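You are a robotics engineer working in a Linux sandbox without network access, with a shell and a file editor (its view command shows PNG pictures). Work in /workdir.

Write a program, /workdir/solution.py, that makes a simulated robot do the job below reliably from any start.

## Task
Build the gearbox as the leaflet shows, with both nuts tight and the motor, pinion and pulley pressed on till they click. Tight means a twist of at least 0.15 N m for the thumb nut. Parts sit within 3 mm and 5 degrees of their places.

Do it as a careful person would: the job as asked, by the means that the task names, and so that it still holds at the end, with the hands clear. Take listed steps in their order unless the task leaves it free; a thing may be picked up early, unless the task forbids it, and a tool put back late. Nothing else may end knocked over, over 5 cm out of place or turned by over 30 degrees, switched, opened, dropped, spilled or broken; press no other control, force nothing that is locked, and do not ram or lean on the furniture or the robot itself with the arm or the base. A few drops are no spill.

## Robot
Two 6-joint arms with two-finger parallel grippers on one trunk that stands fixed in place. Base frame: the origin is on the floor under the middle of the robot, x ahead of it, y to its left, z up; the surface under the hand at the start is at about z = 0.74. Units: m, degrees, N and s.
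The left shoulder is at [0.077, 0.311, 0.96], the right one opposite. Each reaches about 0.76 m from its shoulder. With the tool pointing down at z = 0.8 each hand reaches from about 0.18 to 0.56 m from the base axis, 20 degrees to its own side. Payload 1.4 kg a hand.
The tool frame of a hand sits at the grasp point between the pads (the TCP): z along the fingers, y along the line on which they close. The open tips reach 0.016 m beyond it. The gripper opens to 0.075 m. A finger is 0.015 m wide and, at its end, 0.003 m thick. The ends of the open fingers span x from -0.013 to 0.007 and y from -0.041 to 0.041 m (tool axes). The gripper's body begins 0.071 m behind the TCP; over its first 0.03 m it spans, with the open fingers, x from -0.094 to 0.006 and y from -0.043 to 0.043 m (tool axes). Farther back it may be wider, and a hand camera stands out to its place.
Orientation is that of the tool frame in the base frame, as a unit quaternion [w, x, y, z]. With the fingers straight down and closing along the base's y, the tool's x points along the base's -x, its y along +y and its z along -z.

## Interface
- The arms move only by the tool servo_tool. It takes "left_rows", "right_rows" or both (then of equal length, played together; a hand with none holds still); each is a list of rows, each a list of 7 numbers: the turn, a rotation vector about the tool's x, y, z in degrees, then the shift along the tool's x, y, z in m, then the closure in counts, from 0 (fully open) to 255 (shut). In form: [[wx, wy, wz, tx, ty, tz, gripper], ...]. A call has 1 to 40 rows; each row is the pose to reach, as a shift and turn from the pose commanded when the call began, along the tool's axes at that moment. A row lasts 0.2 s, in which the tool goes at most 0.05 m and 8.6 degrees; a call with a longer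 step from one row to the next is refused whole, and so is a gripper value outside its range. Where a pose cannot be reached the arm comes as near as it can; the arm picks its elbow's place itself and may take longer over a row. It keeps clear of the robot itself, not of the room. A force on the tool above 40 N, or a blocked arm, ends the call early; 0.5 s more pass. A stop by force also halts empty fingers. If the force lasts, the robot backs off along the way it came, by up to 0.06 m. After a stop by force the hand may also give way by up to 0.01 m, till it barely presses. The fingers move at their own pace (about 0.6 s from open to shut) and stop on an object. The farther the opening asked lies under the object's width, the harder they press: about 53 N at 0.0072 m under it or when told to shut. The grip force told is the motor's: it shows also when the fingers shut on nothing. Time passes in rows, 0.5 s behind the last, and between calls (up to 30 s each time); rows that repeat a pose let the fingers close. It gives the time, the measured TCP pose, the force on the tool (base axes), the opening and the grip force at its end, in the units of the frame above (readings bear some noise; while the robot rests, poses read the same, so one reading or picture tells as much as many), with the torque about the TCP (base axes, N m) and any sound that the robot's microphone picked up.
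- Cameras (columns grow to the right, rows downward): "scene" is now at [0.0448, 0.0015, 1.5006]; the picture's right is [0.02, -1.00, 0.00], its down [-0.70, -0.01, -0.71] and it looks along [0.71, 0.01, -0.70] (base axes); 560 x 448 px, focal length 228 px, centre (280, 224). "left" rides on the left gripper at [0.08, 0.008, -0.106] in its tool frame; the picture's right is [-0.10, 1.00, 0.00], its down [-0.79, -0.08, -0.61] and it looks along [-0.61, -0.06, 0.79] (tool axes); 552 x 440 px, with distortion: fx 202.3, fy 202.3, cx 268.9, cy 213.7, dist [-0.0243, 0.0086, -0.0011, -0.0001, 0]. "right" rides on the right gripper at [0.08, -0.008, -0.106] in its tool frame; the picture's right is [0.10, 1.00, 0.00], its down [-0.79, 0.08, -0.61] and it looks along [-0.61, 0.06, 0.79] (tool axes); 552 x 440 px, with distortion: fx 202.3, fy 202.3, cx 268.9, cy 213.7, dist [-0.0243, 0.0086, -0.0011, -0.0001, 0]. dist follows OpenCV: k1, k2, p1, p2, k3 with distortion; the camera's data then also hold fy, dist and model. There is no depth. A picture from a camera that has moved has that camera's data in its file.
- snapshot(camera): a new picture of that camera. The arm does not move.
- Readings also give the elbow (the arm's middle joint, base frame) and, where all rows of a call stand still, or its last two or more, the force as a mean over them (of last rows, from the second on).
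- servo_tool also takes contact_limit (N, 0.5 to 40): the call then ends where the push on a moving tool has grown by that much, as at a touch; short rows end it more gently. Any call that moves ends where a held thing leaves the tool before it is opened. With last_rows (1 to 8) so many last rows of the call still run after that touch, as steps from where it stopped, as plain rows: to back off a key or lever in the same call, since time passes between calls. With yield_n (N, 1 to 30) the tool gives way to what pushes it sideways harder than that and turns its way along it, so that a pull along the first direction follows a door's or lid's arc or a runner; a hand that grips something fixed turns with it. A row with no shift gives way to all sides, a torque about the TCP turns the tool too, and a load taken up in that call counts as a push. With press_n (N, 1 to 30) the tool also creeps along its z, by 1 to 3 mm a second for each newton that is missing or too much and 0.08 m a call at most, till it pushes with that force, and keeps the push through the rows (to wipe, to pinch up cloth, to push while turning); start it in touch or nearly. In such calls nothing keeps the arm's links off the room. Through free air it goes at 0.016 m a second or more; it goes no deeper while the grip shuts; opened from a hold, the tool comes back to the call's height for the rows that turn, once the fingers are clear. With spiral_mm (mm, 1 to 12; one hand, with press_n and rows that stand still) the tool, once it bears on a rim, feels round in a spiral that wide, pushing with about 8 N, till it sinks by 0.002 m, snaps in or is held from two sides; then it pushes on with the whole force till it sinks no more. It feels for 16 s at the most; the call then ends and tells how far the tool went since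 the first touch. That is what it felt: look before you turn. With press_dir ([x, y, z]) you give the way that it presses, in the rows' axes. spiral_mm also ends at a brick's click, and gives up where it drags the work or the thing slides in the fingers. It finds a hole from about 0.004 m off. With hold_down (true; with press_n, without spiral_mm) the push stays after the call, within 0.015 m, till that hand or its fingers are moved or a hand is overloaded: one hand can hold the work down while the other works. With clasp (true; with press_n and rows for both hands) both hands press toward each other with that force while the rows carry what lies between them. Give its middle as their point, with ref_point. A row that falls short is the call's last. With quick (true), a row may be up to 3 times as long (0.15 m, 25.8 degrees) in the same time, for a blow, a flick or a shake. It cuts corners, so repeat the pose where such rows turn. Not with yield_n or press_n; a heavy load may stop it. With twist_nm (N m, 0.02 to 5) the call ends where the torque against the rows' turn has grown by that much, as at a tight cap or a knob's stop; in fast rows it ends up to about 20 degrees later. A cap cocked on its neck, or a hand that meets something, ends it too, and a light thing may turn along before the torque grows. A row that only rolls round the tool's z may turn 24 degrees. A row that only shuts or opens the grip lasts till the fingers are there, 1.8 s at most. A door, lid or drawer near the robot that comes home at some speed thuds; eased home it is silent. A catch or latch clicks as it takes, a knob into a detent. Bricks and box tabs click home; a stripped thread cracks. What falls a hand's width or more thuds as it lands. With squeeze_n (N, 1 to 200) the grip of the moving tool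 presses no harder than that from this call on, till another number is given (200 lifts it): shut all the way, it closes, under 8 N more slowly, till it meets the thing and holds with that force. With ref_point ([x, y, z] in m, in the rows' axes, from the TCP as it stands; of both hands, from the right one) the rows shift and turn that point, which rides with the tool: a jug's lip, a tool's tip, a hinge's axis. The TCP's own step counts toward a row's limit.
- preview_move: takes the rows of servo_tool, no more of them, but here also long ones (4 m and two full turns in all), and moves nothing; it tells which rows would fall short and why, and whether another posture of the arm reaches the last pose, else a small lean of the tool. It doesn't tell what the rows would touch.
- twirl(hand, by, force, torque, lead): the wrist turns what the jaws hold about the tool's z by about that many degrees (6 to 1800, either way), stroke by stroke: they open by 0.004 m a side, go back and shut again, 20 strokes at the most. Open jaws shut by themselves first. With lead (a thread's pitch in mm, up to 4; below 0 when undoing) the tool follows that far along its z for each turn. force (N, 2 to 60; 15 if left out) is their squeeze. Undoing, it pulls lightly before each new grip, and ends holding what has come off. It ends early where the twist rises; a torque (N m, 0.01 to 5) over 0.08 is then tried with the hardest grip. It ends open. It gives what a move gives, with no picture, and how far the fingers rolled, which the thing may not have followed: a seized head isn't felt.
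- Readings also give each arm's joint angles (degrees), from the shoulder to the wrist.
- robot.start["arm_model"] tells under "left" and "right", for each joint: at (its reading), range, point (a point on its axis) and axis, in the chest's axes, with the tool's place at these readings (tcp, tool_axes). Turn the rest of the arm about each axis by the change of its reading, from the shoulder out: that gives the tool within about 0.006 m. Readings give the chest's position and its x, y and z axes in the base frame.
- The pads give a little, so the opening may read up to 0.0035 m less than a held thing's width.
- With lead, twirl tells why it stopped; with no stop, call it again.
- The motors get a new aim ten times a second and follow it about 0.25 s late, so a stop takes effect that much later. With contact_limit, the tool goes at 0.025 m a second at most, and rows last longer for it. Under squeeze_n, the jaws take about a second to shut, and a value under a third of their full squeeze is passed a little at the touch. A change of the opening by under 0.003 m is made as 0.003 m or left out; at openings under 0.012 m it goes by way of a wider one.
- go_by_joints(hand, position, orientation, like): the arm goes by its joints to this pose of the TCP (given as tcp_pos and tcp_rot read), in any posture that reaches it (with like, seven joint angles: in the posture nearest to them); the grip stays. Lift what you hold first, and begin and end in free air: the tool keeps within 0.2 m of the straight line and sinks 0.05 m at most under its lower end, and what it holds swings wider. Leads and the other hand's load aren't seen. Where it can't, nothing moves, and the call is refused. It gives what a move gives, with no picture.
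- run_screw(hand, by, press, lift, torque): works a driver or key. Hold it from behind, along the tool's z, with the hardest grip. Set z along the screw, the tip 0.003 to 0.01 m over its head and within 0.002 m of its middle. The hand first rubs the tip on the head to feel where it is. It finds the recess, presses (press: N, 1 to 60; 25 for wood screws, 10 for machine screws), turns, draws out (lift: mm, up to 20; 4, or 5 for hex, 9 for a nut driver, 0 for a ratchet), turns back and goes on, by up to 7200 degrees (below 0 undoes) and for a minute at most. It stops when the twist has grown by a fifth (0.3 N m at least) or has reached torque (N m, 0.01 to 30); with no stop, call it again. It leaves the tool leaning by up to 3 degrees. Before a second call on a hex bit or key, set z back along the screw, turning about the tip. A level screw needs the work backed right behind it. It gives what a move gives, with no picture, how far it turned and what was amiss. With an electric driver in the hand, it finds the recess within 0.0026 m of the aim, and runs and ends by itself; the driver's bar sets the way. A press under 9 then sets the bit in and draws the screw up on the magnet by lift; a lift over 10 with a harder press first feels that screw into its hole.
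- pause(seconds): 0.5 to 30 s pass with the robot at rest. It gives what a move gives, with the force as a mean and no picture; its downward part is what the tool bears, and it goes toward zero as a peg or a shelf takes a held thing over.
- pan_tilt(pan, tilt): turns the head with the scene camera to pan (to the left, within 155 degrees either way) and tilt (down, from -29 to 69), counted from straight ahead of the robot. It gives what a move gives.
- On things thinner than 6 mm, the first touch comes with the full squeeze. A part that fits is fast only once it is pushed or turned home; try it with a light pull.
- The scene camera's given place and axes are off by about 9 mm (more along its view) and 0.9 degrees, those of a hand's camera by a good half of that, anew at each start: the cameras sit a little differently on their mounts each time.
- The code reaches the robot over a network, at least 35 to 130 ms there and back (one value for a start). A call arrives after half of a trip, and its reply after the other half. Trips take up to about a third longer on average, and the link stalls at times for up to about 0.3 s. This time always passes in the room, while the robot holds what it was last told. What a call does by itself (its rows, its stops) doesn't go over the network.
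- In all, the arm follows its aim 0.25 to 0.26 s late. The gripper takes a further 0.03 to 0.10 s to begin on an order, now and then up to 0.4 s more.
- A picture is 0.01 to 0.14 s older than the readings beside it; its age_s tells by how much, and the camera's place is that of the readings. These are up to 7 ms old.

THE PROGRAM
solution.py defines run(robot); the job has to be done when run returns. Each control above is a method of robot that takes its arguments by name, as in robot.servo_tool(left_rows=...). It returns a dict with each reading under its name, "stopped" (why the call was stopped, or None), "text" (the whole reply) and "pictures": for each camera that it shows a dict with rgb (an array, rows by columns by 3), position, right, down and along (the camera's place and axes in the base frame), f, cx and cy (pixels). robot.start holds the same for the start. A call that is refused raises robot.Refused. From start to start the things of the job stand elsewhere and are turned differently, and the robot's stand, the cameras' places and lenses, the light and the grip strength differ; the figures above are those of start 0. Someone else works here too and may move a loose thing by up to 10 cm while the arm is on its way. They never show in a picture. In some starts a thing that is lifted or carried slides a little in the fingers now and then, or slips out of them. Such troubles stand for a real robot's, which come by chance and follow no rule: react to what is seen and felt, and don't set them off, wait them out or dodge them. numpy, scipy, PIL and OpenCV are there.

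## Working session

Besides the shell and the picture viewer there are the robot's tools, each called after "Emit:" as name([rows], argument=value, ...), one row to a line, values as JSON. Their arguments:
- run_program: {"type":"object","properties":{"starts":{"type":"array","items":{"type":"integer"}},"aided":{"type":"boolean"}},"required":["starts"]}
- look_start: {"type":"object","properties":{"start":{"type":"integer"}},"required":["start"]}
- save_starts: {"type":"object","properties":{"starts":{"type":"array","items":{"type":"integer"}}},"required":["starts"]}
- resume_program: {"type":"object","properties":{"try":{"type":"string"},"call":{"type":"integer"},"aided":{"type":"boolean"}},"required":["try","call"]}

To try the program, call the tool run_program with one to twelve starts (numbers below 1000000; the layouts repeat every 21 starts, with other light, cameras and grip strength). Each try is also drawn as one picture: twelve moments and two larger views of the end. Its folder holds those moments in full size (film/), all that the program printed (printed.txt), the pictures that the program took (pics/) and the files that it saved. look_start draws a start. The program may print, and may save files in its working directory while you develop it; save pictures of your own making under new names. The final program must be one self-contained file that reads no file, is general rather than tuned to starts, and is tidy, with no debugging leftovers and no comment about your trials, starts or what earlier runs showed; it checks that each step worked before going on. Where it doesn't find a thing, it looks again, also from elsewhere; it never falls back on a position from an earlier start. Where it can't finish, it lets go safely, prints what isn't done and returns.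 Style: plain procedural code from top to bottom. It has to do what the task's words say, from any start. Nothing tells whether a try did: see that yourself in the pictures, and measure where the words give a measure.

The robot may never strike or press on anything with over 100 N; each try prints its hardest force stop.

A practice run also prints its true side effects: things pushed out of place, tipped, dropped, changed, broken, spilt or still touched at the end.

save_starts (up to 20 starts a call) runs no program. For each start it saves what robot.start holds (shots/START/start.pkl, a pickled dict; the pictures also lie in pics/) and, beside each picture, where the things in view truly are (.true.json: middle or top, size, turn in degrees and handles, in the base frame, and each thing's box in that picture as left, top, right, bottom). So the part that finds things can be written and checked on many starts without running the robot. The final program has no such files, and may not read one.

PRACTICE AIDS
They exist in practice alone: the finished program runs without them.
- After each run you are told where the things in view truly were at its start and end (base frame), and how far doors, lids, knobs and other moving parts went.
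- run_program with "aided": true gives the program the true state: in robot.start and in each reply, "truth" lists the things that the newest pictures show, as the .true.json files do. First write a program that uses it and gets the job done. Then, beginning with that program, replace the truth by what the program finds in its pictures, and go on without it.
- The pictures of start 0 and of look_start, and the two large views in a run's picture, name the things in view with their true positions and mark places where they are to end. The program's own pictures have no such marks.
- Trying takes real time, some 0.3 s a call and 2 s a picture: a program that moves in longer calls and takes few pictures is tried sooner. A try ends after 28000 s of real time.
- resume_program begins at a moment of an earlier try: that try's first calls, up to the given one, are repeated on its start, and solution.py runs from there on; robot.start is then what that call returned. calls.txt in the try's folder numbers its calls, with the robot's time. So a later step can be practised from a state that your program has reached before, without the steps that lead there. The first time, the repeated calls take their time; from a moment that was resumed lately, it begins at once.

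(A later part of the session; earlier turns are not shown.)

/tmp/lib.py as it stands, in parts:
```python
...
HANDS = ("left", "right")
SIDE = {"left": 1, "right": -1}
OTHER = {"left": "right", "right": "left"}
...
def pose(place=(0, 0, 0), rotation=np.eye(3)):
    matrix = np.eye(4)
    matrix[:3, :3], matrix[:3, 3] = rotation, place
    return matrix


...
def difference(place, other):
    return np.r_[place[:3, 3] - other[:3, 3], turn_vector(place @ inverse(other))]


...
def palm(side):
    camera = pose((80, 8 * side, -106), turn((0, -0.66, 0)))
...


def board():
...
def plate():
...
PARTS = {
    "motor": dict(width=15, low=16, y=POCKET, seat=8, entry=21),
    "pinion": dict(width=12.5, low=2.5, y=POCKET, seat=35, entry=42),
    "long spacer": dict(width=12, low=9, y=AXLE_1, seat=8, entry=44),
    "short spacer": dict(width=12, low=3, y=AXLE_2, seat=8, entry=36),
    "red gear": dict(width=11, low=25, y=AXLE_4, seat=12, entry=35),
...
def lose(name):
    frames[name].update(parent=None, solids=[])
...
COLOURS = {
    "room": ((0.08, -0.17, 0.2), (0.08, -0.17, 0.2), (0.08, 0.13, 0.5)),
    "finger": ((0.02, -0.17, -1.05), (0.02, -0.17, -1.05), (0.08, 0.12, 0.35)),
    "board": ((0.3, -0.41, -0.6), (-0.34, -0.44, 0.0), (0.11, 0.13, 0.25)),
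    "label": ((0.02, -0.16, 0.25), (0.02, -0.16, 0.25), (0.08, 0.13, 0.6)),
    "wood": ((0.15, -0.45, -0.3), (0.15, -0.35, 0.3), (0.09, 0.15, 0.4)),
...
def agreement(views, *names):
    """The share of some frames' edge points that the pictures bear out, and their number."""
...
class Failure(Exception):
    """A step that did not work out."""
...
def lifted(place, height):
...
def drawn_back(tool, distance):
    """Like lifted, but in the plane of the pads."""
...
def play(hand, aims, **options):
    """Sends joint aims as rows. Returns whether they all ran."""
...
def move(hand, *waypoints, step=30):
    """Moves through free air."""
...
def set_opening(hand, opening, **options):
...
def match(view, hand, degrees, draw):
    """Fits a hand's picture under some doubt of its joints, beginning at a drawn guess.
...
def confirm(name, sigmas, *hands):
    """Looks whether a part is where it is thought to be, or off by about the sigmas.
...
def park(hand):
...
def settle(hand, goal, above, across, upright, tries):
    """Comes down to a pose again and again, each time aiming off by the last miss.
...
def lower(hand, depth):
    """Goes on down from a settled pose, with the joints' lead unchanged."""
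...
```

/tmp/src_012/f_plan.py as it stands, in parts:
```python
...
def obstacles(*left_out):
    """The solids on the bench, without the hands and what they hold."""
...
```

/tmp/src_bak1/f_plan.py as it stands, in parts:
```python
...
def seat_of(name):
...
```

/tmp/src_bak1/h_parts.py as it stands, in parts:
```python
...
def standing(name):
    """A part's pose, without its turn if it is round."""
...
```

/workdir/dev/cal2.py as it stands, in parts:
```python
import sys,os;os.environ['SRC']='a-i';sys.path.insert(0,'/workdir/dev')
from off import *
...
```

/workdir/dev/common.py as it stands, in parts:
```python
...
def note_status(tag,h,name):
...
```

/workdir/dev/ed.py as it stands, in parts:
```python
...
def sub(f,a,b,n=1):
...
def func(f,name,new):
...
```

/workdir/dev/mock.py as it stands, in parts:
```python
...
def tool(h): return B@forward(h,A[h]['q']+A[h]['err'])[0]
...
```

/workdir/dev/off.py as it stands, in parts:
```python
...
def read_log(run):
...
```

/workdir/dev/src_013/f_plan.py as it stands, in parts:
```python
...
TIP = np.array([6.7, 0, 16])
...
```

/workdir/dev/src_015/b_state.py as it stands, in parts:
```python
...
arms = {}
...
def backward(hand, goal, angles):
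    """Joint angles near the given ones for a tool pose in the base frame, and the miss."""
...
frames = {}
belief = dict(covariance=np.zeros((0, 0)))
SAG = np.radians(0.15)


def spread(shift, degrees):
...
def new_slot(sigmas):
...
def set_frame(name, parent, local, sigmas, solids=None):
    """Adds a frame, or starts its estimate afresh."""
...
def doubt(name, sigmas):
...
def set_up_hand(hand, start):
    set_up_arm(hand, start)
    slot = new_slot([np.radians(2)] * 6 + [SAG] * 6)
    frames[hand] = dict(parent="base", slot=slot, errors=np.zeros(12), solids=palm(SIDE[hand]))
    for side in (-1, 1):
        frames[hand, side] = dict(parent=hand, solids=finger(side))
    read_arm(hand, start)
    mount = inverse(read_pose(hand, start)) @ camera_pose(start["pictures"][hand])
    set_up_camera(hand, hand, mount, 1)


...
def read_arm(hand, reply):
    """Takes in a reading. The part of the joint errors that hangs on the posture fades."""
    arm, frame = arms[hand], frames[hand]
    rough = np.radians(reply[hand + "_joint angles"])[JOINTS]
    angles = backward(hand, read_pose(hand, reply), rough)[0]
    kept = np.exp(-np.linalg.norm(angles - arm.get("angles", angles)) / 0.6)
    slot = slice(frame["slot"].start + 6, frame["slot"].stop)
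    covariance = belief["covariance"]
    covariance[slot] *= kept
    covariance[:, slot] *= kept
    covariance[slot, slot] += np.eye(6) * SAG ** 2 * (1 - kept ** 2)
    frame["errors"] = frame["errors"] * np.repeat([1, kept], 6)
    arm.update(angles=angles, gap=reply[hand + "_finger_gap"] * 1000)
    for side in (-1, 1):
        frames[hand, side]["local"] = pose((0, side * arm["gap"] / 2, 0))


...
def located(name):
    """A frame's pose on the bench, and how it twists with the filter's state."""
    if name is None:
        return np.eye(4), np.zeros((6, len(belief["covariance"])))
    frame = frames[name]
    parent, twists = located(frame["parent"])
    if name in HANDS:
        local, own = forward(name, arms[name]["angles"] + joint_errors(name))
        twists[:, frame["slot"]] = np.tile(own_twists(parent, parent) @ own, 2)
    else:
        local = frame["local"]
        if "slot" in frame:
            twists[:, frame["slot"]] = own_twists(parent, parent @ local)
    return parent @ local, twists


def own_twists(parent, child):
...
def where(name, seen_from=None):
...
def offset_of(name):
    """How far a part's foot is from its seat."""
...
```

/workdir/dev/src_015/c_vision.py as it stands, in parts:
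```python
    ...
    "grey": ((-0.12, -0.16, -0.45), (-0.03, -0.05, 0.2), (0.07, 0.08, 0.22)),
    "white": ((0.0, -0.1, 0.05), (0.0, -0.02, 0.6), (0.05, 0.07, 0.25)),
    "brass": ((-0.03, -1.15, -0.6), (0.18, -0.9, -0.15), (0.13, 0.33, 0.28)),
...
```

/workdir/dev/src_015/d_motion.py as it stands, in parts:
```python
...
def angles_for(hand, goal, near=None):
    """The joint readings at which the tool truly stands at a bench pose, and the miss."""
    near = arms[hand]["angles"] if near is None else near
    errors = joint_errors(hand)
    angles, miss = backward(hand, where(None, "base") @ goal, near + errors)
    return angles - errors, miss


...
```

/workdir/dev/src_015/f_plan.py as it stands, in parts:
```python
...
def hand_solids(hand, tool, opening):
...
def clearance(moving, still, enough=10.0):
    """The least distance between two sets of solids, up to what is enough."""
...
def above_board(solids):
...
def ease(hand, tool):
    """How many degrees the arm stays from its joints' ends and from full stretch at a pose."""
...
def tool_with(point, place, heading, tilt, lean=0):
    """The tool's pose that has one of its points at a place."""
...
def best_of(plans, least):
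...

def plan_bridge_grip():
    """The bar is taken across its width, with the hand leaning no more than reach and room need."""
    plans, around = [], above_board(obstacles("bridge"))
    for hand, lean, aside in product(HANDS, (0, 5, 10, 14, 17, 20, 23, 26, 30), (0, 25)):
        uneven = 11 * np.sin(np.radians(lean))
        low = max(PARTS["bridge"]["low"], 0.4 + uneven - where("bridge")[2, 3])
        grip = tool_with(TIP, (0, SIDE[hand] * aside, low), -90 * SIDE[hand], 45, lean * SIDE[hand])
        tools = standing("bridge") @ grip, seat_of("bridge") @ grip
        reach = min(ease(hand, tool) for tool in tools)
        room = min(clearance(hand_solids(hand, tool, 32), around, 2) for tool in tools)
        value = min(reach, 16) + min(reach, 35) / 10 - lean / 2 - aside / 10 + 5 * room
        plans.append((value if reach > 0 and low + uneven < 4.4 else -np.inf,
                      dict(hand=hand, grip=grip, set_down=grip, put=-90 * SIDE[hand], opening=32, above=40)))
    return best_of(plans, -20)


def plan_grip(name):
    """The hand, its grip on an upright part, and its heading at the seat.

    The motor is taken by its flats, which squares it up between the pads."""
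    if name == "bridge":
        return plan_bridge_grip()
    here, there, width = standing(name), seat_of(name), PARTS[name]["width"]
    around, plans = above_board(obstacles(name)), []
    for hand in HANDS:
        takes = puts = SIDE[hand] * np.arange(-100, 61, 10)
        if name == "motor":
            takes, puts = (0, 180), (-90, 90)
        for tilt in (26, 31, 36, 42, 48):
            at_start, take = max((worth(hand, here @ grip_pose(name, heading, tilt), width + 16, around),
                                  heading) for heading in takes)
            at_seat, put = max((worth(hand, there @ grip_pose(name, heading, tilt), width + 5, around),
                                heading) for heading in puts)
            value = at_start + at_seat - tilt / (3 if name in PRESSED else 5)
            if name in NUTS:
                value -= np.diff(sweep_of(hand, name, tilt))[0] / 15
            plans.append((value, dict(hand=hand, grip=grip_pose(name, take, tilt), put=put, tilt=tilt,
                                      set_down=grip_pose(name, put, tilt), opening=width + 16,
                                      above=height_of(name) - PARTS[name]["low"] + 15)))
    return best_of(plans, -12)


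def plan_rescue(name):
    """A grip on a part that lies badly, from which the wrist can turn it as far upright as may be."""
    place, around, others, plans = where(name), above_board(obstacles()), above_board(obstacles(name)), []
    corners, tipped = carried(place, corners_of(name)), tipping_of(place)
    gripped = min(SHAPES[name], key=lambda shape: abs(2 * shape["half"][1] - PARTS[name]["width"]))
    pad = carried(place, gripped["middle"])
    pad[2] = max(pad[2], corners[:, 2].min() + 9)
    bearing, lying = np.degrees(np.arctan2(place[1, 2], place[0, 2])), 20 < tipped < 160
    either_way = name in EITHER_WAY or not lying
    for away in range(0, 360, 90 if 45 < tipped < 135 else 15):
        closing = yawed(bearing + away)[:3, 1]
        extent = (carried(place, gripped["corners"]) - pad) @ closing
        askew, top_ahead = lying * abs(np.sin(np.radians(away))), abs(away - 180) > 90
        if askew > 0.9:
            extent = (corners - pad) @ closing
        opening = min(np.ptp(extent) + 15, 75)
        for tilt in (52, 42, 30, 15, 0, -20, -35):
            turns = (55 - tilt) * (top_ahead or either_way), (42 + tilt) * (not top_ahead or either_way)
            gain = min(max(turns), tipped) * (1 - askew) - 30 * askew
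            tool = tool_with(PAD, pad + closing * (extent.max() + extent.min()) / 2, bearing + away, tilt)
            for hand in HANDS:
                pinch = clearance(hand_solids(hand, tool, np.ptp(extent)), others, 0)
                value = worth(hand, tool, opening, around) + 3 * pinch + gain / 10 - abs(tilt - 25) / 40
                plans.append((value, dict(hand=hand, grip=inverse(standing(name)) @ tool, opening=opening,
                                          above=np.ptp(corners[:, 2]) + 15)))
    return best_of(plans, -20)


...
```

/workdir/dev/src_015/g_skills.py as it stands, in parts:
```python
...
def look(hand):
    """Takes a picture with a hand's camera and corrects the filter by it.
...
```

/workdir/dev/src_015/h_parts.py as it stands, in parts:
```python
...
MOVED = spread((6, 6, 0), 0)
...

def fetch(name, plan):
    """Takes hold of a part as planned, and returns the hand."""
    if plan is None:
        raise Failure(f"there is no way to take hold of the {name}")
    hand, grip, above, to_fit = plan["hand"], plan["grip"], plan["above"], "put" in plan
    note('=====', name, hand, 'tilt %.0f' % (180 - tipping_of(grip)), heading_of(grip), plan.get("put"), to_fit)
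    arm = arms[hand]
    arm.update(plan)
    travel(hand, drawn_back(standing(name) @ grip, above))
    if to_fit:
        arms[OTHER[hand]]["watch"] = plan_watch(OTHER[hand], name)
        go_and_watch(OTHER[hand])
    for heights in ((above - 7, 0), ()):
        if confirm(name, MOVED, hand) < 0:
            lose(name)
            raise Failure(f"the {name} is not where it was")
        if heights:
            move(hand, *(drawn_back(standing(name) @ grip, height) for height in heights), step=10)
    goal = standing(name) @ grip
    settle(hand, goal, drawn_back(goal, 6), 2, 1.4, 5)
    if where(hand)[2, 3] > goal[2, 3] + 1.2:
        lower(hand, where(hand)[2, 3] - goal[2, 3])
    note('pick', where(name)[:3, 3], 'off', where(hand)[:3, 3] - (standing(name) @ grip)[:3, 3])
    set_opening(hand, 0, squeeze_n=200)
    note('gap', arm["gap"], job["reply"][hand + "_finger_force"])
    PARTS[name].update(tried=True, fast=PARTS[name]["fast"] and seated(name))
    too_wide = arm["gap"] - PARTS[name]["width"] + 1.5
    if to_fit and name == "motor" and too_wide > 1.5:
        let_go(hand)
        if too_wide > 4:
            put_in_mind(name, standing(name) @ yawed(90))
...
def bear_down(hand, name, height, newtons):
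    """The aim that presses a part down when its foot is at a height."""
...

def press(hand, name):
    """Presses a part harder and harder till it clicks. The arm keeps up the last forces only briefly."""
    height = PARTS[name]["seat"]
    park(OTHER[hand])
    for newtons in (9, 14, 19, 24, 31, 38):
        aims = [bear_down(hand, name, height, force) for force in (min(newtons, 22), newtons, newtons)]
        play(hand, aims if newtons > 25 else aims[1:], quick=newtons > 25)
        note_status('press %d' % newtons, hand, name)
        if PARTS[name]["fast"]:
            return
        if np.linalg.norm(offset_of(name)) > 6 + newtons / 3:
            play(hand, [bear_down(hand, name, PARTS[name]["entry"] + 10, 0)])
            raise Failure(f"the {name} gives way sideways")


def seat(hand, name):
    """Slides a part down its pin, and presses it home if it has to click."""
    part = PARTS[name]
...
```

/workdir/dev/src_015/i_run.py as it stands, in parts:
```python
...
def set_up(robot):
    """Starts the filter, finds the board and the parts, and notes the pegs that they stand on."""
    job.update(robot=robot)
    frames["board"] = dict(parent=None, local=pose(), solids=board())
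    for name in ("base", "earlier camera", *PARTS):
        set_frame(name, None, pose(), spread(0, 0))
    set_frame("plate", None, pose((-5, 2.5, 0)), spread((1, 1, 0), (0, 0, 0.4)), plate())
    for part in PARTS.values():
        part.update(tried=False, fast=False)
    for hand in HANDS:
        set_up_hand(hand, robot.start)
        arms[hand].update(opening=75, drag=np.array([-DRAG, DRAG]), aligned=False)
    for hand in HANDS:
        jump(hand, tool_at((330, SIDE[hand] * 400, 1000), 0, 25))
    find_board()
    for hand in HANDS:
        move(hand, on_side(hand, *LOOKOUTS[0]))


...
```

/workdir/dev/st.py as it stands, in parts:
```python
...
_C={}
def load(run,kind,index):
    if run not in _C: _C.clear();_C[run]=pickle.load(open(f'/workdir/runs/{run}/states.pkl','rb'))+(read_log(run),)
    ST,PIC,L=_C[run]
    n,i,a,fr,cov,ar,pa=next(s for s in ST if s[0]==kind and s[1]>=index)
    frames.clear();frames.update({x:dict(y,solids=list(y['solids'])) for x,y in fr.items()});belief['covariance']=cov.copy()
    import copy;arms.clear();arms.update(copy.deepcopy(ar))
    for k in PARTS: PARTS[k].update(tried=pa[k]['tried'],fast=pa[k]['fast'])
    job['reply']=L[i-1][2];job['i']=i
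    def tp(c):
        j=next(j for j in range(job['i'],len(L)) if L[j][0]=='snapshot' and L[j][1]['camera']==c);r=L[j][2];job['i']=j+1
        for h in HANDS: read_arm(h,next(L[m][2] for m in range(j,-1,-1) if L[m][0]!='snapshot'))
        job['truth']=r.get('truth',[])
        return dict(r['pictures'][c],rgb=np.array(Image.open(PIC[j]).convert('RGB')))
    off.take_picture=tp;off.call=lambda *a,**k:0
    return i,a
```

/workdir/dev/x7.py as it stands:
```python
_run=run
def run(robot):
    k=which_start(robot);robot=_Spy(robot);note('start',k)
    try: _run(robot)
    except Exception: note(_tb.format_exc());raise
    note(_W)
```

```bash
cd /workdir && for r in runs/014_* runs/015_*; do echo "$r $(grep -a -B1 -A60 -m1 "===== bridge" $r/dev.txt | grep -a "plan value\|===== bridge\|pick \|gap [0-9.]* [0-9.]*$\|FAIL\|settle" | awk '/gap/{print; exit} {print}' | sed 's/^\[[0-9 ]*\] *//; s/settle \(\[[^]]*\]\).*/\1/; s/89.99999999999999//; s/===== bridge//; s/True//; s/  */ /g' | tr '\n' ' ' | cut -c1-330)"; done
```

```text
runs/014_start14 plan value 14.9  right tilt 51 90  [-0.14 -0.42 -2.63] [-0.41 -0.33 -1.93] [-1.01 0.45 -2.84] [-2.49 0.05 -2.03] [-1.06 -0.8 -2.08] pick [100.26 2.49 9.84] off [1.03 0.28 2.38] gap 20.5 55.2 
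runs/014_start17 plan value 17.6  left tilt 48 - -90  [ 1.17 0.07 -0.73] pick [100.15 2.46 9.8 ] off [-1.15 -0.07 0.74] gap 21.1 56.5 
runs/014_start22 plan value 18.2  left tilt 48 - -90  [-0.77 0.75 -1.96] [-0.78 0.87 -0.36] pick [100.07 2.44 9.79] off [ 0.77 -0.8 0.33] gap 21.0 51.9 
runs/014_start24 plan value 17.8  right tilt 48 90  [ 3.58 -0.24 -2.46] [-1.36 -0.42 -1.07] pick [100.17 2.46 9.78] off [1.25 0.47 1.05] gap 20.8 55.9 
runs/014_start27 plan value 16.0  right tilt 49 90.0 90  [-1.32 0.36 -1.67] [-1.25 -0.23 -3.81] [-1.04 -2.06 -1.6 ] [ 0.08 -0.19 -1.83] [-0.07 0.1 -1.57] pick [100.2 2.47 9.86] off [3.79 0.55 1.51] gap 20.5 59.7 
runs/014_start31 plan value 16.2  left tilt 49 -90.0 -90  [ 2.1 -0.37 -0.91] [-0.55 -0.22 -4.84] [-1.2 -0.2 -1.7] [-1.66 0.03 -1.8 ] [-1.77 1.78 -0.7 ] pick [100.23 2.48 9.79] off [0.15 0.29 1.31] gap 20.9 50.7 
runs/015_start21 plan value 18.5  right tilt 47 90  FAILURE the pictures do not match the bench  plan value 18.6  right tilt 47 90  FAILURE the pictures do not match the bench  plan value 18.6  right tilt 47 90  
runs/015_start23 plan value 16.3  right tilt 49 90.0 90  [-0.91 -1.12 -1.51] [-1.96 -1.4 -4.34] [-1.14 -0.2 -1.05] pick [100.21 2.46 9.82] off [1.11 0.13 1.01] gap 20.6 60.5 
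runs/015_start25 plan value 17.8  left tilt 48 - -90  [ 0.23 0.62 -0.7 ] pick [100.31 2.37 9.78] off [-0.22 -0.56 0.68] gap 20.9 57.9 
runs/015_start26 
runs/015_start28 plan value 18.9  left tilt 47 - -90  [-1.02 0.85 0.36] pick [100.33 2.38 9.79] off [ 0.94 -0.81 -0.41] gap 21.1 58.2 
runs/015_start29 plan value 18.0  left tilt 48 - -90  [ 0.16 -0.15 -1.14] pick [100.03 2.59 9.89] off [-0.15 0.16 1.14] gap 21.0 58.5 
runs/015_start30 plan value 18.5  left tilt 48 - -90  [-3.18 0.01 -1.29] [-0.75 -0.5 -8.17] [-1.21 1.08 -2.52] [-0.35 1.49 -0.88] pick [100.4 2.38 9.71] off [ 0.17 -1.41 0.78] gap 21.0 56.9 
runs/015_start32 plan value 17.9  left tilt 48 - -90  [ 1.66 2.36 -0.36] [ 0.64 -0.09 0.28] pick [100.1 2.46 9.79] off [-0.59 0.1 -0.26] gap 20.9 60.2 
runs/015_start33 plan value 16.8  left tilt 49 -90.0 -90  [ 1.12 -0.11 -1.46] [-1.5 -0.07 -1.74] [-0.42 0.17 -1.03] pick [100.19 2.4 9.76] off [ 0.43 -0.17 1.03] gap 20.9 57.1 
runs/015_start34 plan value 18.2  left tilt 48 - -90  [-3.19 1.84 -3.42] [-1.2 0.61 -6.87] [-0.92 -0.09 -0.44] pick [100.29 2.4 9.78] off [0.81 0.15 0.37] gap 20.8 56.9 
runs/015_start35 plan value 14.9  right tilt 51 90  [-0.87 0.12 -2.55] [-0.26 -1.49 -2.53] [-1.76 0.73 -2.51] [-2.1 0.72 -2.44] [-0.19 1.61 -2.08] pick [100.2 2.48 9.81] off [3.61 1.95 2.41] gap 20.7 54.9 
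runs/015_start48 plan value 15.3  right tilt 51 90  [-1.53 -1.17 -2.53] [ 0.33 0.2 -1.78] [-0.96 -0.35 -2.1 ] [-0.96 0.04 -1.98] [-0.34 -0.08 -1.79] pick [100.2 2.99 9.73] off [2.08 0.14 1.75] gap 20.5 59.6 
```

```bash
cd /workdir && cat dev/ed.py && cat dev/hooks.py | head -70 && grep -n '"errors"\]\|joint_errors\|doubt(hand' src/*.py dev/common.py dev/hooks.py dev/x7.py dev/mock.py
```

```text
import re
def sub(f,a,b,n=1):
    f='/workdir/src/'+f if '/' not in f else f
    s=open(f).read();assert s.count(a)>=1,(f,a);open(f,'w').write(s.replace(a,b) if n==0 else s.replace(a,b,n))
def func(f,name,new):
    f='/workdir/src/'+f if '/' not in f else f
    s=open(f).read();i=s.index('def %s('%name);m=re.search(r'\n\n\n(?=\S)',s[i:]);j=i+m.start() if m else len(s.rstrip())
    new=new.strip('\n')
    open(f,'w').write(s[:i]+new+s[j:] if new else s[:i].rstrip('\n')+s[j:])


# ---- development logging
import pickle as _pk, time as _tm, traceback as _tb
np.set_printoptions(precision=2,suppress=True,linewidth=220)
_LOG=[];_TXT=open('dev.txt','w',buffering=1)
_T0=_tm.perf_counter();_W={}
def note(*a): print('[%d %.0f %.0f]'%(len(_LOG),job.get('reply',{}).get('clock',0),_tm.perf_counter()-_T0),*a,file=_TXT)
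class _Spy:
    def __init__(s,robot): s.r=robot;s.start=robot.start;s.Refused=robot.Refused;s.f=open('log.pkl','wb');s.add('start',{},robot.start)
    def add(s,n,k,r):
        r=dict(r)
        if n!='start' and 'pictures' in r: r['pictures']={c:{a:b for a,b in p.items() if a!='rgb'} for c,p in r['pictures'].items()}
        _LOG.append(n);_pk.dump((n,k,r,{h:arms[h].get('aim') for h in arms}),s.f);s.f.flush()
        if 'truth' in r: job['truth']=r['truth']
    def __getattr__(s,n):
        def f(**k):
            t=_tm.perf_counter();r=getattr(s.r,n)(**k);t=_tm.perf_counter()-t;_W[n]=_W.get(n,0)+t;s.add(n,k,dict(r,wall=t))
            if r.get('heard'): note('HEARD',r['heard'])
            if r.get('stopped') or 'reach' in r.get('text',''): note('STOP',r.get('stopped'),[l for l in r['text'].split('\n') if 'reach' in l])
            return r
        return f
src/b_state.py:129:    frame["errors"] = frame["errors"] * np.repeat([1, kept], 6)
src/b_state.py:135:def joint_errors(hand):
src/b_state.py:136:    return frames[hand]["errors"].reshape(2, 6).sum(0)
src/b_state.py:146:        local, own = forward(name, arms[name]["angles"] + joint_errors(name))
src/b_state.py:168:            frame["errors"] = frame["errors"] + change[frame["slot"]]
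src/d_motion.py:54:    errors = joint_errors(hand)
src/d_motion.py:132:    tool, twists = forward(hand, angles + joint_errors(hand))
src/g_skills.py:11:    doubt(hand, np.repeat([0, np.radians(degrees)], 6))
src/g_skills.py:93:    first, last = (within_limits(hand, posture(hand, tool)[0]) + joint_errors(hand) for tool in (start, goal))
```

```bash
cd /workdir && cat > /tmp/e1.py <<'E'
import sys;sys.path.insert(0,'/workdir/dev')
from ed import *
sub('b_state.py','''SAG = np.radians(0.15)
''','''
# What hangs on an arm's posture: errors of its six joints, and a shift of its tool.
SAG = np.r_[np.radians([0.15] * 6), 1, 1, 1]
''')
sub('b_state.py','''    slot = new_slot([np.radians(2)] * 6 + [SAG] * 6)
    frames[hand] = dict(parent="base", slot=slot, errors=np.zeros(12), solids=palm(SIDE[hand]))''','''    slot = new_slot(np.r_[np.radians([2] * 6), SAG])
    frames[hand] = dict(parent="base", slot=slot, errors=np.zeros(15), solids=palm(SIDE[hand]))''')
sub('b_state.py','The part of the joint errors that hangs on the posture fades.','The errors that hang on the posture fade as it changes.')
sub('b_state.py','''    covariance[slot, slot] += np.eye(6) * SAG ** 2 * (1 - kept ** 2)
    frame["errors"] = frame["errors"] * np.repeat([1, kept], 6)''','''    covariance[slot, slot] += np.diag(SAG ** 2) * (1 - kept ** 2)
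    frame["errors"] = frame["errors"] * np.repeat([1, kept], [6, 9])''')
sub('b_state.py','''    return frames[hand]["errors"].reshape(2, 6).sum(0)
''','''    return frames[hand]["errors"][:6] + frames[hand]["errors"][6:12]


def tool_shift(hand):
    return frames[hand]["errors"][12:]
''')
sub('b_state.py','''        twists[:, frame["slot"]] = np.tile(own_twists(parent, parent) @ own, 2)''','''        local = pose(tool_shift(name)) @ local
        twists[:, frame["slot"]] = own_twists(parent, parent) @ np.c_[own, own, np.eye(6, 3)]''')
sub('d_motion.py','''backward(hand, where(None, "base") @ goal, near + errors)''','''backward(hand, pose(-tool_shift(hand)) @ where(None, "base") @ goal, near + errors)''')
sub('g_skills.py','''    doubt(hand, np.repeat([0, np.radians(degrees)], 6))''','''    doubt(hand, np.repeat([0, np.radians(degrees), 6 * degrees], [6, 6, 3]))''')
E
python3 /tmp/e1.py && cat > dev/relook.py <<'E'
# relook.py RUN SHIFT : all looks of a run again, in order, with the current filter
import sys,os;os.environ['SRC']='a-i';sys.path.insert(0,'/workdir/dev')
from off import *
import off
run=sys.argv[1];off.SAG[6:]=float(sys.argv[2])
if float(sys.argv[2])==0:
    d0=off.doubt
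    off.doubt=lambda n,s:d0(n,np.r_[s[:12],0,0,0] if n in HANDS else s)
ST,PIC=pickle.load(open(f'/workdir/runs/{run}/states.pkl','rb'));L=read_log(run)
looks=[s for s in ST if s[0]=='look']
fr=looks[0][3]
frames['board']=dict(parent=None,local=pose(),solids=board())
for name in ('base','earlier camera',*PARTS): set_frame(name,None,pose(),spread(0,0))
set_frame('plate',None,pose((-5,2.5,0)),spread((1,1,0),(0,0,.4)),plate())
for h in HANDS: set_up_hand(h,L[0][2]);arms[h].update(aligned=False)
s=fr['base']['slot'];frames['base']['local']=fr['base']['local'];t=frames['base']['slot'];belief['covariance'][t,t]=looks[0][4][s,s]
off.call=lambda *a,**k:0
pos=0;R=[]
for n,i,a,fr,cov,ar,pa in looks:
    h=a[0];js=[];j=i
    while j<len(L) and j in PIC and L[j][1].get('camera')==h:
        js.append(j)
        if j+1<len(L) and L[j+1][0]=='pause': j+=2
        else: break
    if not js: continue
    for m in range(pos+1,i):
        if L[m][0]!='snapshot':
            for g in HANDS: read_arm(g,L[m][2])
    pos=i-1;frames['board']['solids']=fr['board']['solids']
    for p in PARTS: set_frame(p,fr[p]['parent'],fr[p]['local'],spread(.5,.5)*(3 if fr[p]['parent'] else 1),fr[p]['solids'])
    used=[0]
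    def tp(c):
        j=js[min(used[0],len(js)-1)];used[0]+=1
        return dict(L[j][2]['pictures'][c],rgb=np.array(Image.open(PIC[j]).convert('RGB')))
    off.take_picture=tp
    before=where(h);v=look(h);d=difference(where(h),before)
    R.append((i,used[0],v['sound'],agreement([v],'board','plate')[0],np.linalg.norm(d[:3]),len(js)))
    if used[0]>1 or len(js)>1: print('   ',i,h,'pics',used[0],'was',len(js),v['sound'],'%.2f'%R[-1][3],d[:3],'shift',tool_shift(h))
R=np.array(R,float)[4:]
print(run,sys.argv[2],'looks',len(R),'retaken',(R[:,1]>1).sum(),'failed',(R[:,2]==0).sum(),'share %.3f'%R[:,3].mean(),'move mean %.2f med %.2f 90%% %.2f'%(R[:,4].mean(),np.median(R[:,4]),np.percentile(R[:,4],90)))
E
cd dev; (OMP_NUM_THREADS=1 python3 relook.py 015_start21 0 > /tmp/r0.txt 2>&1 & OMP_NUM_THREADS=1 python3 relook.py 015_start21 1 > /tmp/r1.txt 2>&1; wait); cat /tmp/r0.txt /tmp/r1.txt | cut -c1-200
```

```text
    10 right pics 1 was 2 True 0.70 [  0.43  -7.74 -11.33] shift [0. 0. 0.]
    16 right pics 2 was 2 True 0.72 [-1.18 -1.29 11.05] shift [0. 0. 0.]
    279 right pics 2 was 2 True 0.62 [-0.41  0.08 -0.36] shift [0. 0. 0.]
    283 right pics 1 was 2 True 0.64 [-0.16  0.52  1.05] shift [0. 0. 0.]
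    306 right pics 2 was 3 True 0.49 [-10.42  -0.58  -5.21] shift [0. 0. 0.]
    313 right pics 2 was 3 True 0.57 [ 1.19 -2.09 -1.21] shift [0. 0. 0.]
    320 right pics 2 was 3 True 0.59 [-2.28  1.63  1.92] shift [0. 0. 0.]
    327 right pics 2 was 3 True 0.67 [ 0.76 -2.71 -0.3 ] shift [0. 0. 0.]
    334 right pics 1 was 3 True 0.74 [-1.49  1.92  0.18] shift [0. 0. 0.]
    341 right pics 1 was 3 True 0.71 [ 0.97 -1.36  0.13] shift [0. 0. 0.]
    348 right pics 1 was 3 True 0.75 [-0.03  0.47  0.98] shift [0. 0. 0.]
    355 right pics 1 was 3 True 0.75 [-0.05 -1.01 -0.63] shift [0. 0. 0.]
    367 right pics 2 was 2 True 0.63 [-1.65  1.73 -0.93] shift [0. 0. 0.]
    373 right pics 2 was 2 True 0.74 [-4.57 -3.25 -1.73] shift [0. 0. 0.]
    377 right pics 2 was 2 True 0.62 [-7.47  1.38 -1.37] shift [0. 0. 0.]
    384 right pics 2 was 2 True 0.49 [-4.44 -0.94 -4.48] shift [0. 0. 0.]
    388 right pics 2 was 2 True 0.87 [-1.59 -2.63 -4.69] shift [0. 0. 0.]
015_start21 0 looks 132 retaken 10 failed 0 share 0.755 move mean 1.41 med 0.99 90% 2.81
    10 right pics 1 was 2 True 0.71 [  0.26  -7.73 -11.06] shift [0.32 0.07 0.21]
    16 right pics 2 was 2 True 0.70 [-0.53 -1.58 10.74] shift [0.89 0.76 5.34]
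    279 right pics 1 was 2 True 0.66 [-1.19  0.46  0.22] shift [0.13 0.74 0.77]
    283 right pics 1 was 2 True 0.65 [-0.16  0.66  0.62] shift [-0.08  0.94  0.86]
    306 right pics 2 was 3 True 0.82 [-10.81  -1.75  -4.6 ] shift [-8.34 -2.24 -0.77]
    313 right pics 1 was 3 True 0.80 [ 1.35 -2.31 -1.28] shift [-7.33 -2.7  -1.22]
    320 right pics 2 was 3 True 0.74 [-2.3   1.82  2.22] shift [-7.86 -2.64 -0.22]
    327 right pics 1 was 3 True 0.68 [ 1.03 -1.94 -1.02] shift [-7.15 -3.36 -0.77]
    334 right pics 1 was 3 True 0.73 [-1.45  1.89  0.14] shift [-7.13 -2.81 -0.59]
    341 right pics 1 was 3 True 0.73 [ 1.06 -1.44  0.11] shift [-6.71 -3.07 -0.61]
    348 right pics 1 was 3 True 0.74 [-0.04  0.45  1.  ] shift [-6.57 -2.95 -0.39]
    355 right pics 1 was 3 True 0.78 [ 0.06 -1.49 -0.42] shift [-6.54 -3.24 -0.44]
    367 right pics 2 was 2 True 0.63 [-2.18  1.13 -1.3 ] shift [-0.79  0.29 -0.12]
    373 right pics 1 was 2 True 0.75 [-4.74 -3.83 -1.44] shift [-3.26 -1.8   0.55]
    377 right pics 2 was 2 True 0.76 [-7.    0.39 -0.25] shift [-7.61 -2.16  0.59]
    384 right pics 2 was 2 True 0.69 [-5.24 -0.9  -3.04] shift [-9.78 -2.64 -0.31]
    388 right pics 2 was 2 True 0.90 [-1.42 -2.92 -5.09] shift [-1.26 -1.07 -0.16]
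015_start21 1 looks 132 retaken 6 failed 0 share 0.765 move mean 1.48 med 0.98 90% 3.00
```

```bash
cd /workdir/dev; for r in 015_start35 015_start26; do (OMP_NUM_THREADS=1 python3 relook.py $r 0 > /tmp/r0.txt 2>&1 & OMP_NUM_THREADS=1 python3 relook.py $r 1 > /tmp/r1.txt 2>&1; wait); tail -qn1 /tmp/r0.txt /tmp/r1.txt | cut -c1-200; done; cat /tmp/r1.txt | cut -c1-150
```

```text
015_start35 0 looks 157 retaken 4 failed 0 share 0.779 move mean 1.31 med 0.93 90% 2.61
015_start35 1 looks 157 retaken 3 failed 0 share 0.783 move mean 1.37 med 1.08 90% 2.72
015_start26 0 looks 72 retaken 5 failed 0 share 0.731 move mean 1.20 med 0.74 90% 3.23
015_start26 1 looks 72 retaken 4 failed 0 share 0.737 move mean 1.23 med 0.82 90% 3.09
    18 left pics 1 was 2 True 0.77 [-0.76 -0.95 -0.83] shift [-0.05 -0.63 -0.06]
    184 left pics 2 was 2 True 0.62 [-0.11 -2.45 -0.19] shift [ 0.61 -0.72  0.2 ]
    188 left pics 2 was 2 True 0.61 [-0.28 -0.07  0.12] shift [ 0.33 -0.72  0.3 ]
    202 left pics 2 was 2 True 0.58 [-0.08  0.05  0.46] shift [0.67 0.03 0.02]
    213 left pics 2 was 2 True 0.64 [-0.79 -0.96  0.95] shift [-0.3  -0.29  0.69]
    217 left pics 1 was 2 True 0.64 [-0.23 -0.89  0.05] shift [-0.68 -0.7   0.32]
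015_start26 1 looks 72 retaken 4 failed 0 share 0.737 move mean 1.23 med 0.82 90% 3.09
```

```bash
cd /workdir && cat > /tmp/e2.py <<'E'
import sys;sys.path.insert(0,'/workdir/dev')
from ed import *
sub('b_state.py','np.radians([0.15] * 6), 1, 1, 1]','np.radians([0.15] * 6), [0.5] * 3]')
func('h_parts.py','press','''
def press(hand, name):
    """Presses a part harder and harder till it clicks.

    The arm gives up the last forces after a moment, so those calls ease off before they end."""
    height = PARTS[name]["seat"]
    park(OTHER[hand])
    for newtons in (9, 14, 19, 24, 31, 38):
        forces = [newtons] * 2 if newtons < 25 else [22, *[newtons] * 5, 14]
        play(hand, [bear_down(hand, name, height, force) for force in forces], quick=newtons > 25)
        note_status('press %d' % newtons, hand, name)
        if PARTS[name]["fast"]:
            return
        if np.linalg.norm(offset_of(name)) > 6 + newtons / 3:
            play(hand, [bear_down(hand, name, PARTS[name]["entry"] + 10, 0)])
            raise Failure(f"the {name} gives way sideways")
''')
E
python3 /tmp/e2.py; cat > /tmp/q6.py <<'E'
import sys;sys.path.insert(0,'/workdir/dev')
from st import *
import off
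off.note=lambda *a:0
base=dict(COLOURS)
print('pairs with strength 2.5..9')
def strength(a,ta,b,tb):
    c=np.array([COLOURS[a],COLOURS[b]]);s=np.linalg.norm(np.hypot(c[:,2],np.ptp(c[:,:2],axis=1)/2),axis=0);return np.square((c[0,ta]-c[1,tb])/s).sum()
for n in COLOURS: print(n,'%.1f %.1f'%(strength(n,0,'board',1),strength(n,1,'board',1)),end='; ')
print()
for side,sp in (((0.0,-0.1,0.05),(0.05,0.07,0.25)),((-0.03,-0.15,0.0),(0.06,0.09,0.3)),((-0.05,-0.17,-0.1),(0.06,0.09,0.3))):
    COLOURS['white']=(side,base['white'][1],sp);print(side,sp,'%.1f'%strength('white',0,'board',1))
    for run,rng in (('015_start26',(210,220)),('015_start35',(195,240)),('015_start21',(195,240))):
        load(run,'look',0)
        import st
        res=[]
        for n,i,a,*_ in st._C[run][0]:
            if n=='look' and rng[0]<=i<=rng[1]:
                load(run,'look',i)
                try:v=look(a[0])
                except Exception: continue
                s,c=agreement([v],'white gear')
                if c>40: res.append('%d:%.2f'%(i,s))
        print('  ',run,*res)
E
OMP_NUM_THREADS=1 python3 /tmp/q6.py
```

```text
pairs with strength 2.5..9
room 3.7 3.7; finger 7.4 7.4; board 3.0 0.0; label 3.5 3.5; wood 2.2 2.4; metal 2.4 6.8; steel 2.5 4.9; mirror 0.4 3.1; chrome 2.3 6.1; hole 1.4 1.4; terminal 1.9 1.9; black 5.2 5.3; grey 4.0 6.7; white 5.9 9.7; brass 5.5 3.5; yellow 10.5 9.6; orange 10.6 5.9; red 14.6 13.4; blue 23.0 24.1; teal 3.0 1.8; 
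(0.0, -0.1, 0.05) (0.05, 0.07, 0.25) 5.9
   015_start26
   015_start35
   015_start21
(-0.03, -0.15, 0.0) (0.06, 0.09, 0.3) 3.7
   015_start26
   015_start35
   015_start21
(-0.05, -0.17, -0.1) (0.06, 0.09, 0.3) 3.1
   015_start26
   015_start35
   015_start21
```

```bash
cd /workdir && python3 - <<'E'
import sys;sys.path.insert(0,'/workdir/dev')
from ed import *
sub('/workdir/dev/st.py',"    import copy;","""    for h in HANDS:
        if len(frames[h]['errors'])==12:
            e=frames[h]['slot'].stop;c=belief['covariance'];c=np.insert(np.insert(c,[e]*3,0,0),[e]*3,0,1);belief['covariance']=c
            for f in frames.values():
                if 'slot' in f and f['slot'].start>=e: f['slot']=slice(f['slot'].start+3,f['slot'].stop+3)
            frames[h].update(slot=slice(e-12,e+3),errors=np.r_[frames[h]['errors'],0,0,0])
    import copy;""")
E
OMP_NUM_THREADS=1 python3 /tmp/q6.py | tail -12
```

```text
(0.0, -0.1, 0.05) (0.05, 0.07, 0.25) 5.9
   015_start26 213:0.50 217:0.28
   015_start35 212:0.78 214:0.77 218:0.67 219:0.89 226:0.71 227:0.53 230:0.74 231:0.71 234:0.82 235:0.89 237:0.94
   015_start21 211:0.64 213:0.44 220:0.75 221:0.84 228:0.68 229:0.73 232:0.71 233:0.64 236:0.87 237:0.66 239:0.80
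(-0.03, -0.15, 0.0) (0.06, 0.09, 0.3) 3.7
   015_start26 213:0.71 217:0.70
   015_start35 212:0.79 214:0.88 218:0.82 219:0.92 226:0.77 227:0.65 230:0.79 231:0.87 234:0.82 235:0.95 237:0.94
   015_start21 211:0.72 213:0.66 220:0.93 221:0.84 228:0.73 229:0.83 232:0.77 233:0.69 236:0.87 237:0.84 239:0.80
(-0.05, -0.17, -0.1) (0.06, 0.09, 0.3) 3.1
   015_start26 213:0.73 217:0.70
   015_start35 212:0.79 214:0.88 218:0.82 219:0.92 226:0.77 227:0.63 230:0.81 231:0.86 234:0.82 235:0.95 237:0.94
   015_start21 211:0.72 213:0.67 220:0.93 221:0.84 228:0.64 229:0.83 232:0.77 233:0.69 236:0.87 237:0.84 239:0.80
```

```bash
cd /workdir && python3 - <<'E'
import sys;sys.path.insert(0,'/workdir/dev')
from ed import *
sub('c_vision.py','"white": ((0.0, -0.1, 0.05), (0.0, -0.02, 0.6), (0.05, 0.07, 0.25))','"white": ((-0.04, -0.16, 0.0), (0.0, -0.02, 0.6), (0.05, 0.08, 0.25))')
import glob,re,collections
S=collections.defaultdict(list)
for f in sorted(glob.glob('runs/01[45]_*/dev.txt')):
    for l in open(f,errors='ignore'):
        m=re.match(r'\[(\d+).*refit \((.*?)\) (.*?) (\d\.\d+) (\d+) \[\s*([\d.]+)',l)
        if m:
            a,b=float(m[4]),float(m[6])
            if a<0.52 and not b>max(.55,a+.2): S[m[3]].append('%s:%s:%s:%.2f/%s'%(f[7:16].replace('start',''),m[1],'LR' if m[2].count("'")>2 else m[2][1],a,m[5]))
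for k,v in S.items(): print(k,len(v),*v[:28])
E
```

```text
first nut 2 4_14:446:l:0.11/59 4_14:494:l:0.20/70
white gear 24 4_17:196:l:0.43/124 4_27:204:l:0.46/118 4_31:197:l:0.51/121 5_21:214:l:0.44/136 5_25:195:l:0.49/123 5_26:216:l:0.50/119 5_26:220:l:0.28/131 5_26:242:l:0.32/130 5_26:262:l:0.21/129 5_26:280:l:0.47/121 5_26:282:l:0.22/128 5_26:304:l:0.28/131 5_26:322:l:0.47/119 5_26:324:l:0.26/128 5_26:346:l:0.29/131 5_26:366:l:0.26/130 5_26:388:l:0.30/131 5_26:410:l:0.25/130 5_26:430:l:0.24/130 5_26:448:l:0.50/120 5_26:450:l:0.22/130 5_30:200:l:0.44/124 5_34:206:l:0.42/127 5_34:228:l:0.47/127
motor 1 4_24:46:LR:0.43/35
bridge 4 5_21:360:r:0.12/220 5_21:380:r:0.48/312 5_35:396:r:0.41/216 5_35:461:r:0.30/186
pinion 2 5_23:75:LR:0.49/42 5_33:78:LR:0.44/43
short spacer 1 5_23:107:l:0.47/58
pulley 2 5_34:617:LR:0.24/20 5_34:628:LR:0.04/21
```

```bash
cd /workdir && cat > /tmp/e3.py <<'E'
import sys;sys.path.insert(0,'/workdir/dev')
from ed import *
func('f_plan.py','plan_bridge_grip','''
def plan_bridge_grip(asides):
    """The bar is taken across its width, with the hand leaning no more than reach and room need.

    The lower finger would then touch the board, so the hand sinks the last bit nearly shut."""
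    plans, around = [], above_board(obstacles("bridge"))
    for hand, lean, aside in product(HANDS, (0, 5, 10, 14, 17, 20, 23, 26, 30), asides):
        uneven, heading = 11 * np.sin(np.radians(lean)), -90 * SIDE[hand]
        low, high = np.maximum(PARTS["bridge"]["low"], 0.4 + uneven * np.array([1, 1.9]) - where("bridge")[2, 3])
        grip = tool_with(TIP, (0, SIDE[hand] * aside, low), heading, 45, lean * SIDE[hand])
        tools = [standing("bridge") @ grip] + [seat_of("bridge") @ grip] * (aside < 30)
        reach = min(ease(hand, tool) for tool in tools)
        room = min(clearance(hand_solids(hand, tool, 32), around, 2) for tool in tools)
        value = min(reach, 16) + min(reach, 35) / 10 - lean / 2 - aside / 10 + 5 * room
        plans.append((value if reach > 0 and low + uneven < 4.4 else -np.inf,
                      dict(hand=hand, grip=lifted(grip, high - low), sink=high - low + 0.6, set_down=grip,
                           put=heading, opening=32, above=40)))
    return best_of(plans, -20)
''')
sub('f_plan.py','        return plan_bridge_grip()\n','        return plan_bridge_grip((0, 25))\n')
sub('f_plan.py','''as far upright as may be."""
''','''as far upright as may be."""
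    if name == "bridge":
        return plan_bridge_grip((50, 75))
''')
sub('h_parts.py','''def fetch(name, plan):''','''def check_place(hand, name):
    """Makes sure that a part lies before the fingers. If it was missed at this very place and
    then found there again, it only shows badly."""
    part = PARTS[name]
    if confirm(name, MOVED, hand) < 0 and np.linalg.norm(where(name)[:3, 3] - part["missed at"]) > 4:
        part["missed at"] = where(name)[:3, 3]
        lose(name)
        raise Failure(f"the {name} is not where it was")


def fetch(name, plan):''')
sub('h_parts.py','''    for heights in ((above - 7, 0), ()):
        if confirm(name, MOVED, hand) < 0:
            lose(name)
            raise Failure(f"the {name} is not where it was")
        if heights:
            move(hand, *(drawn_back(standing(name) @ grip, height) for height in heights), step=10)
    goal = standing(name) @ grip
    settle(hand, goal, drawn_back(goal, 6), 2, 1.4, 5)
    if where(hand)[2, 3] > goal[2, 3] + 1.2:
        lower(hand, where(hand)[2, 3] - goal[2, 3])
''','''    check_place(hand, name)
    move(hand, drawn_back(standing(name) @ grip, above - 7), standing(name) @ grip, step=10)
    check_place(hand, name)
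    goal = standing(name) @ grip
    settle(hand, goal, drawn_back(goal, 6), 2, 1.4, 5)
    if name == "bridge":
        set_opening(hand, PARTS[name]["width"] + 3)
    too_high = where(hand)[2, 3] - goal[2, 3] + plan.get("sink", 0)
    if too_high > 1.2:
        lower(hand, too_high)
''')
sub('i_run.py','part.update(tried=False, fast=False)','part.update({"tried": False, "fast": False, "missed at": np.inf})')
E
python3 /tmp/e3.py && sh dev/build.sh x7 && cat dev/x7.py && (cd dev; OMP_NUM_THREADS=1 timeout 560 python3 mock.py 14 > /tmp/m0.txt 2>&1 & OMP_NUM_THREADS=1 timeout 560 python3 mock.py 3 drop:bridge > /tmp/m1.txt 2>&1; wait; tail -n 25 /tmp/m0.txt /tmp/m1.txt | cut -c1-200)
```

```text
2140 solution.py
_run=run
def run(robot):
    k=which_start(robot);robot=_Spy(robot);note('start',k)
    try: _run(robot)
    except Exception: note(_tb.format_exc());raise
    note(_W)
==> /tmp/m0.txt <==
The gearbox is built.
clock 533 real 176
blue gear [0. 0. 0.]; white gear [0. 0. 0.]; yellow gear [0. 0. 0.]; motor [0. 0. 0.]; pinion [0. 0. 0.]; long spacer [0. 0. 0.]; short spacer [0. 0. 0.]; bridge [0. 0. 0.]; first nut [0. 0. 0.]; seco
==> /tmp/m1.txt <==
MOCK drop:bridge
At the bridge: the bridge has slipped out.
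The gearbox is built.
clock 592 real 194
blue gear [0. 0. 0.]; white gear [0. 0. 0.]; yellow gear [0. 0. 0.]; motor [0. 0. 0.]; pinion [0. 0. 0.]; long spacer [0. 0. 0.]; short spacer [0. 0. 0.]; bridge [0. 0. 0.]; first nut [0. 0. 0.]; seco
```

```bash
cd /workdir; ls; ls dev | head -80; wc -l src/* solution.py
```

```text
__pycache__
dev
pics
runs
shots
solution.py
src
start0
ba.pkl
ba.py
build.sh
cal.py
cal2.py
common.py
e1.py
e2.py
e3.py
e4.py
ed.py
final.py
hooks.py
kin.py
lib0.py
lib1.py
m2.py
mock.py
model0.py
mont.py
off.py
p1.sh
rec.py
ref.py
relook.py
replay.py
s1.py
s10.py
s11.py
s12.py
s13.py
s14.py
s15.py
s16.py
s17.py
s18.py
s19.py
s2.py
s3.py
s4.py
s5.py
s6.py
s7.py
s8.py
s9.py
snap.py
src_012
src_013
src_014
src_015
st.py
surveys.pkl
t1.py
t2.py
t3.py
t4.py
t5.py
t6.py
t7.py
tints.pkl
u1.py
u2.py
u3.py
u4.py
u5.py
u6.py
u7.py
u8.py
v1.py
v2.py
v3.py
v4.py
v5.py
v6.pkl
v6.py
vis.py
w1.py
w2.py
w3.py
w4.py
   249 src/a_shapes.py
   247 src/b_state.py
   330 src/c_vision.py
   174 src/d_motion.py
   175 src/e_search.py
   263 src/f_plan.py
   222 src/g_skills.py
   299 src/h_parts.py
   124 src/i_run.py
  2140 solution.py
  4223 total
```

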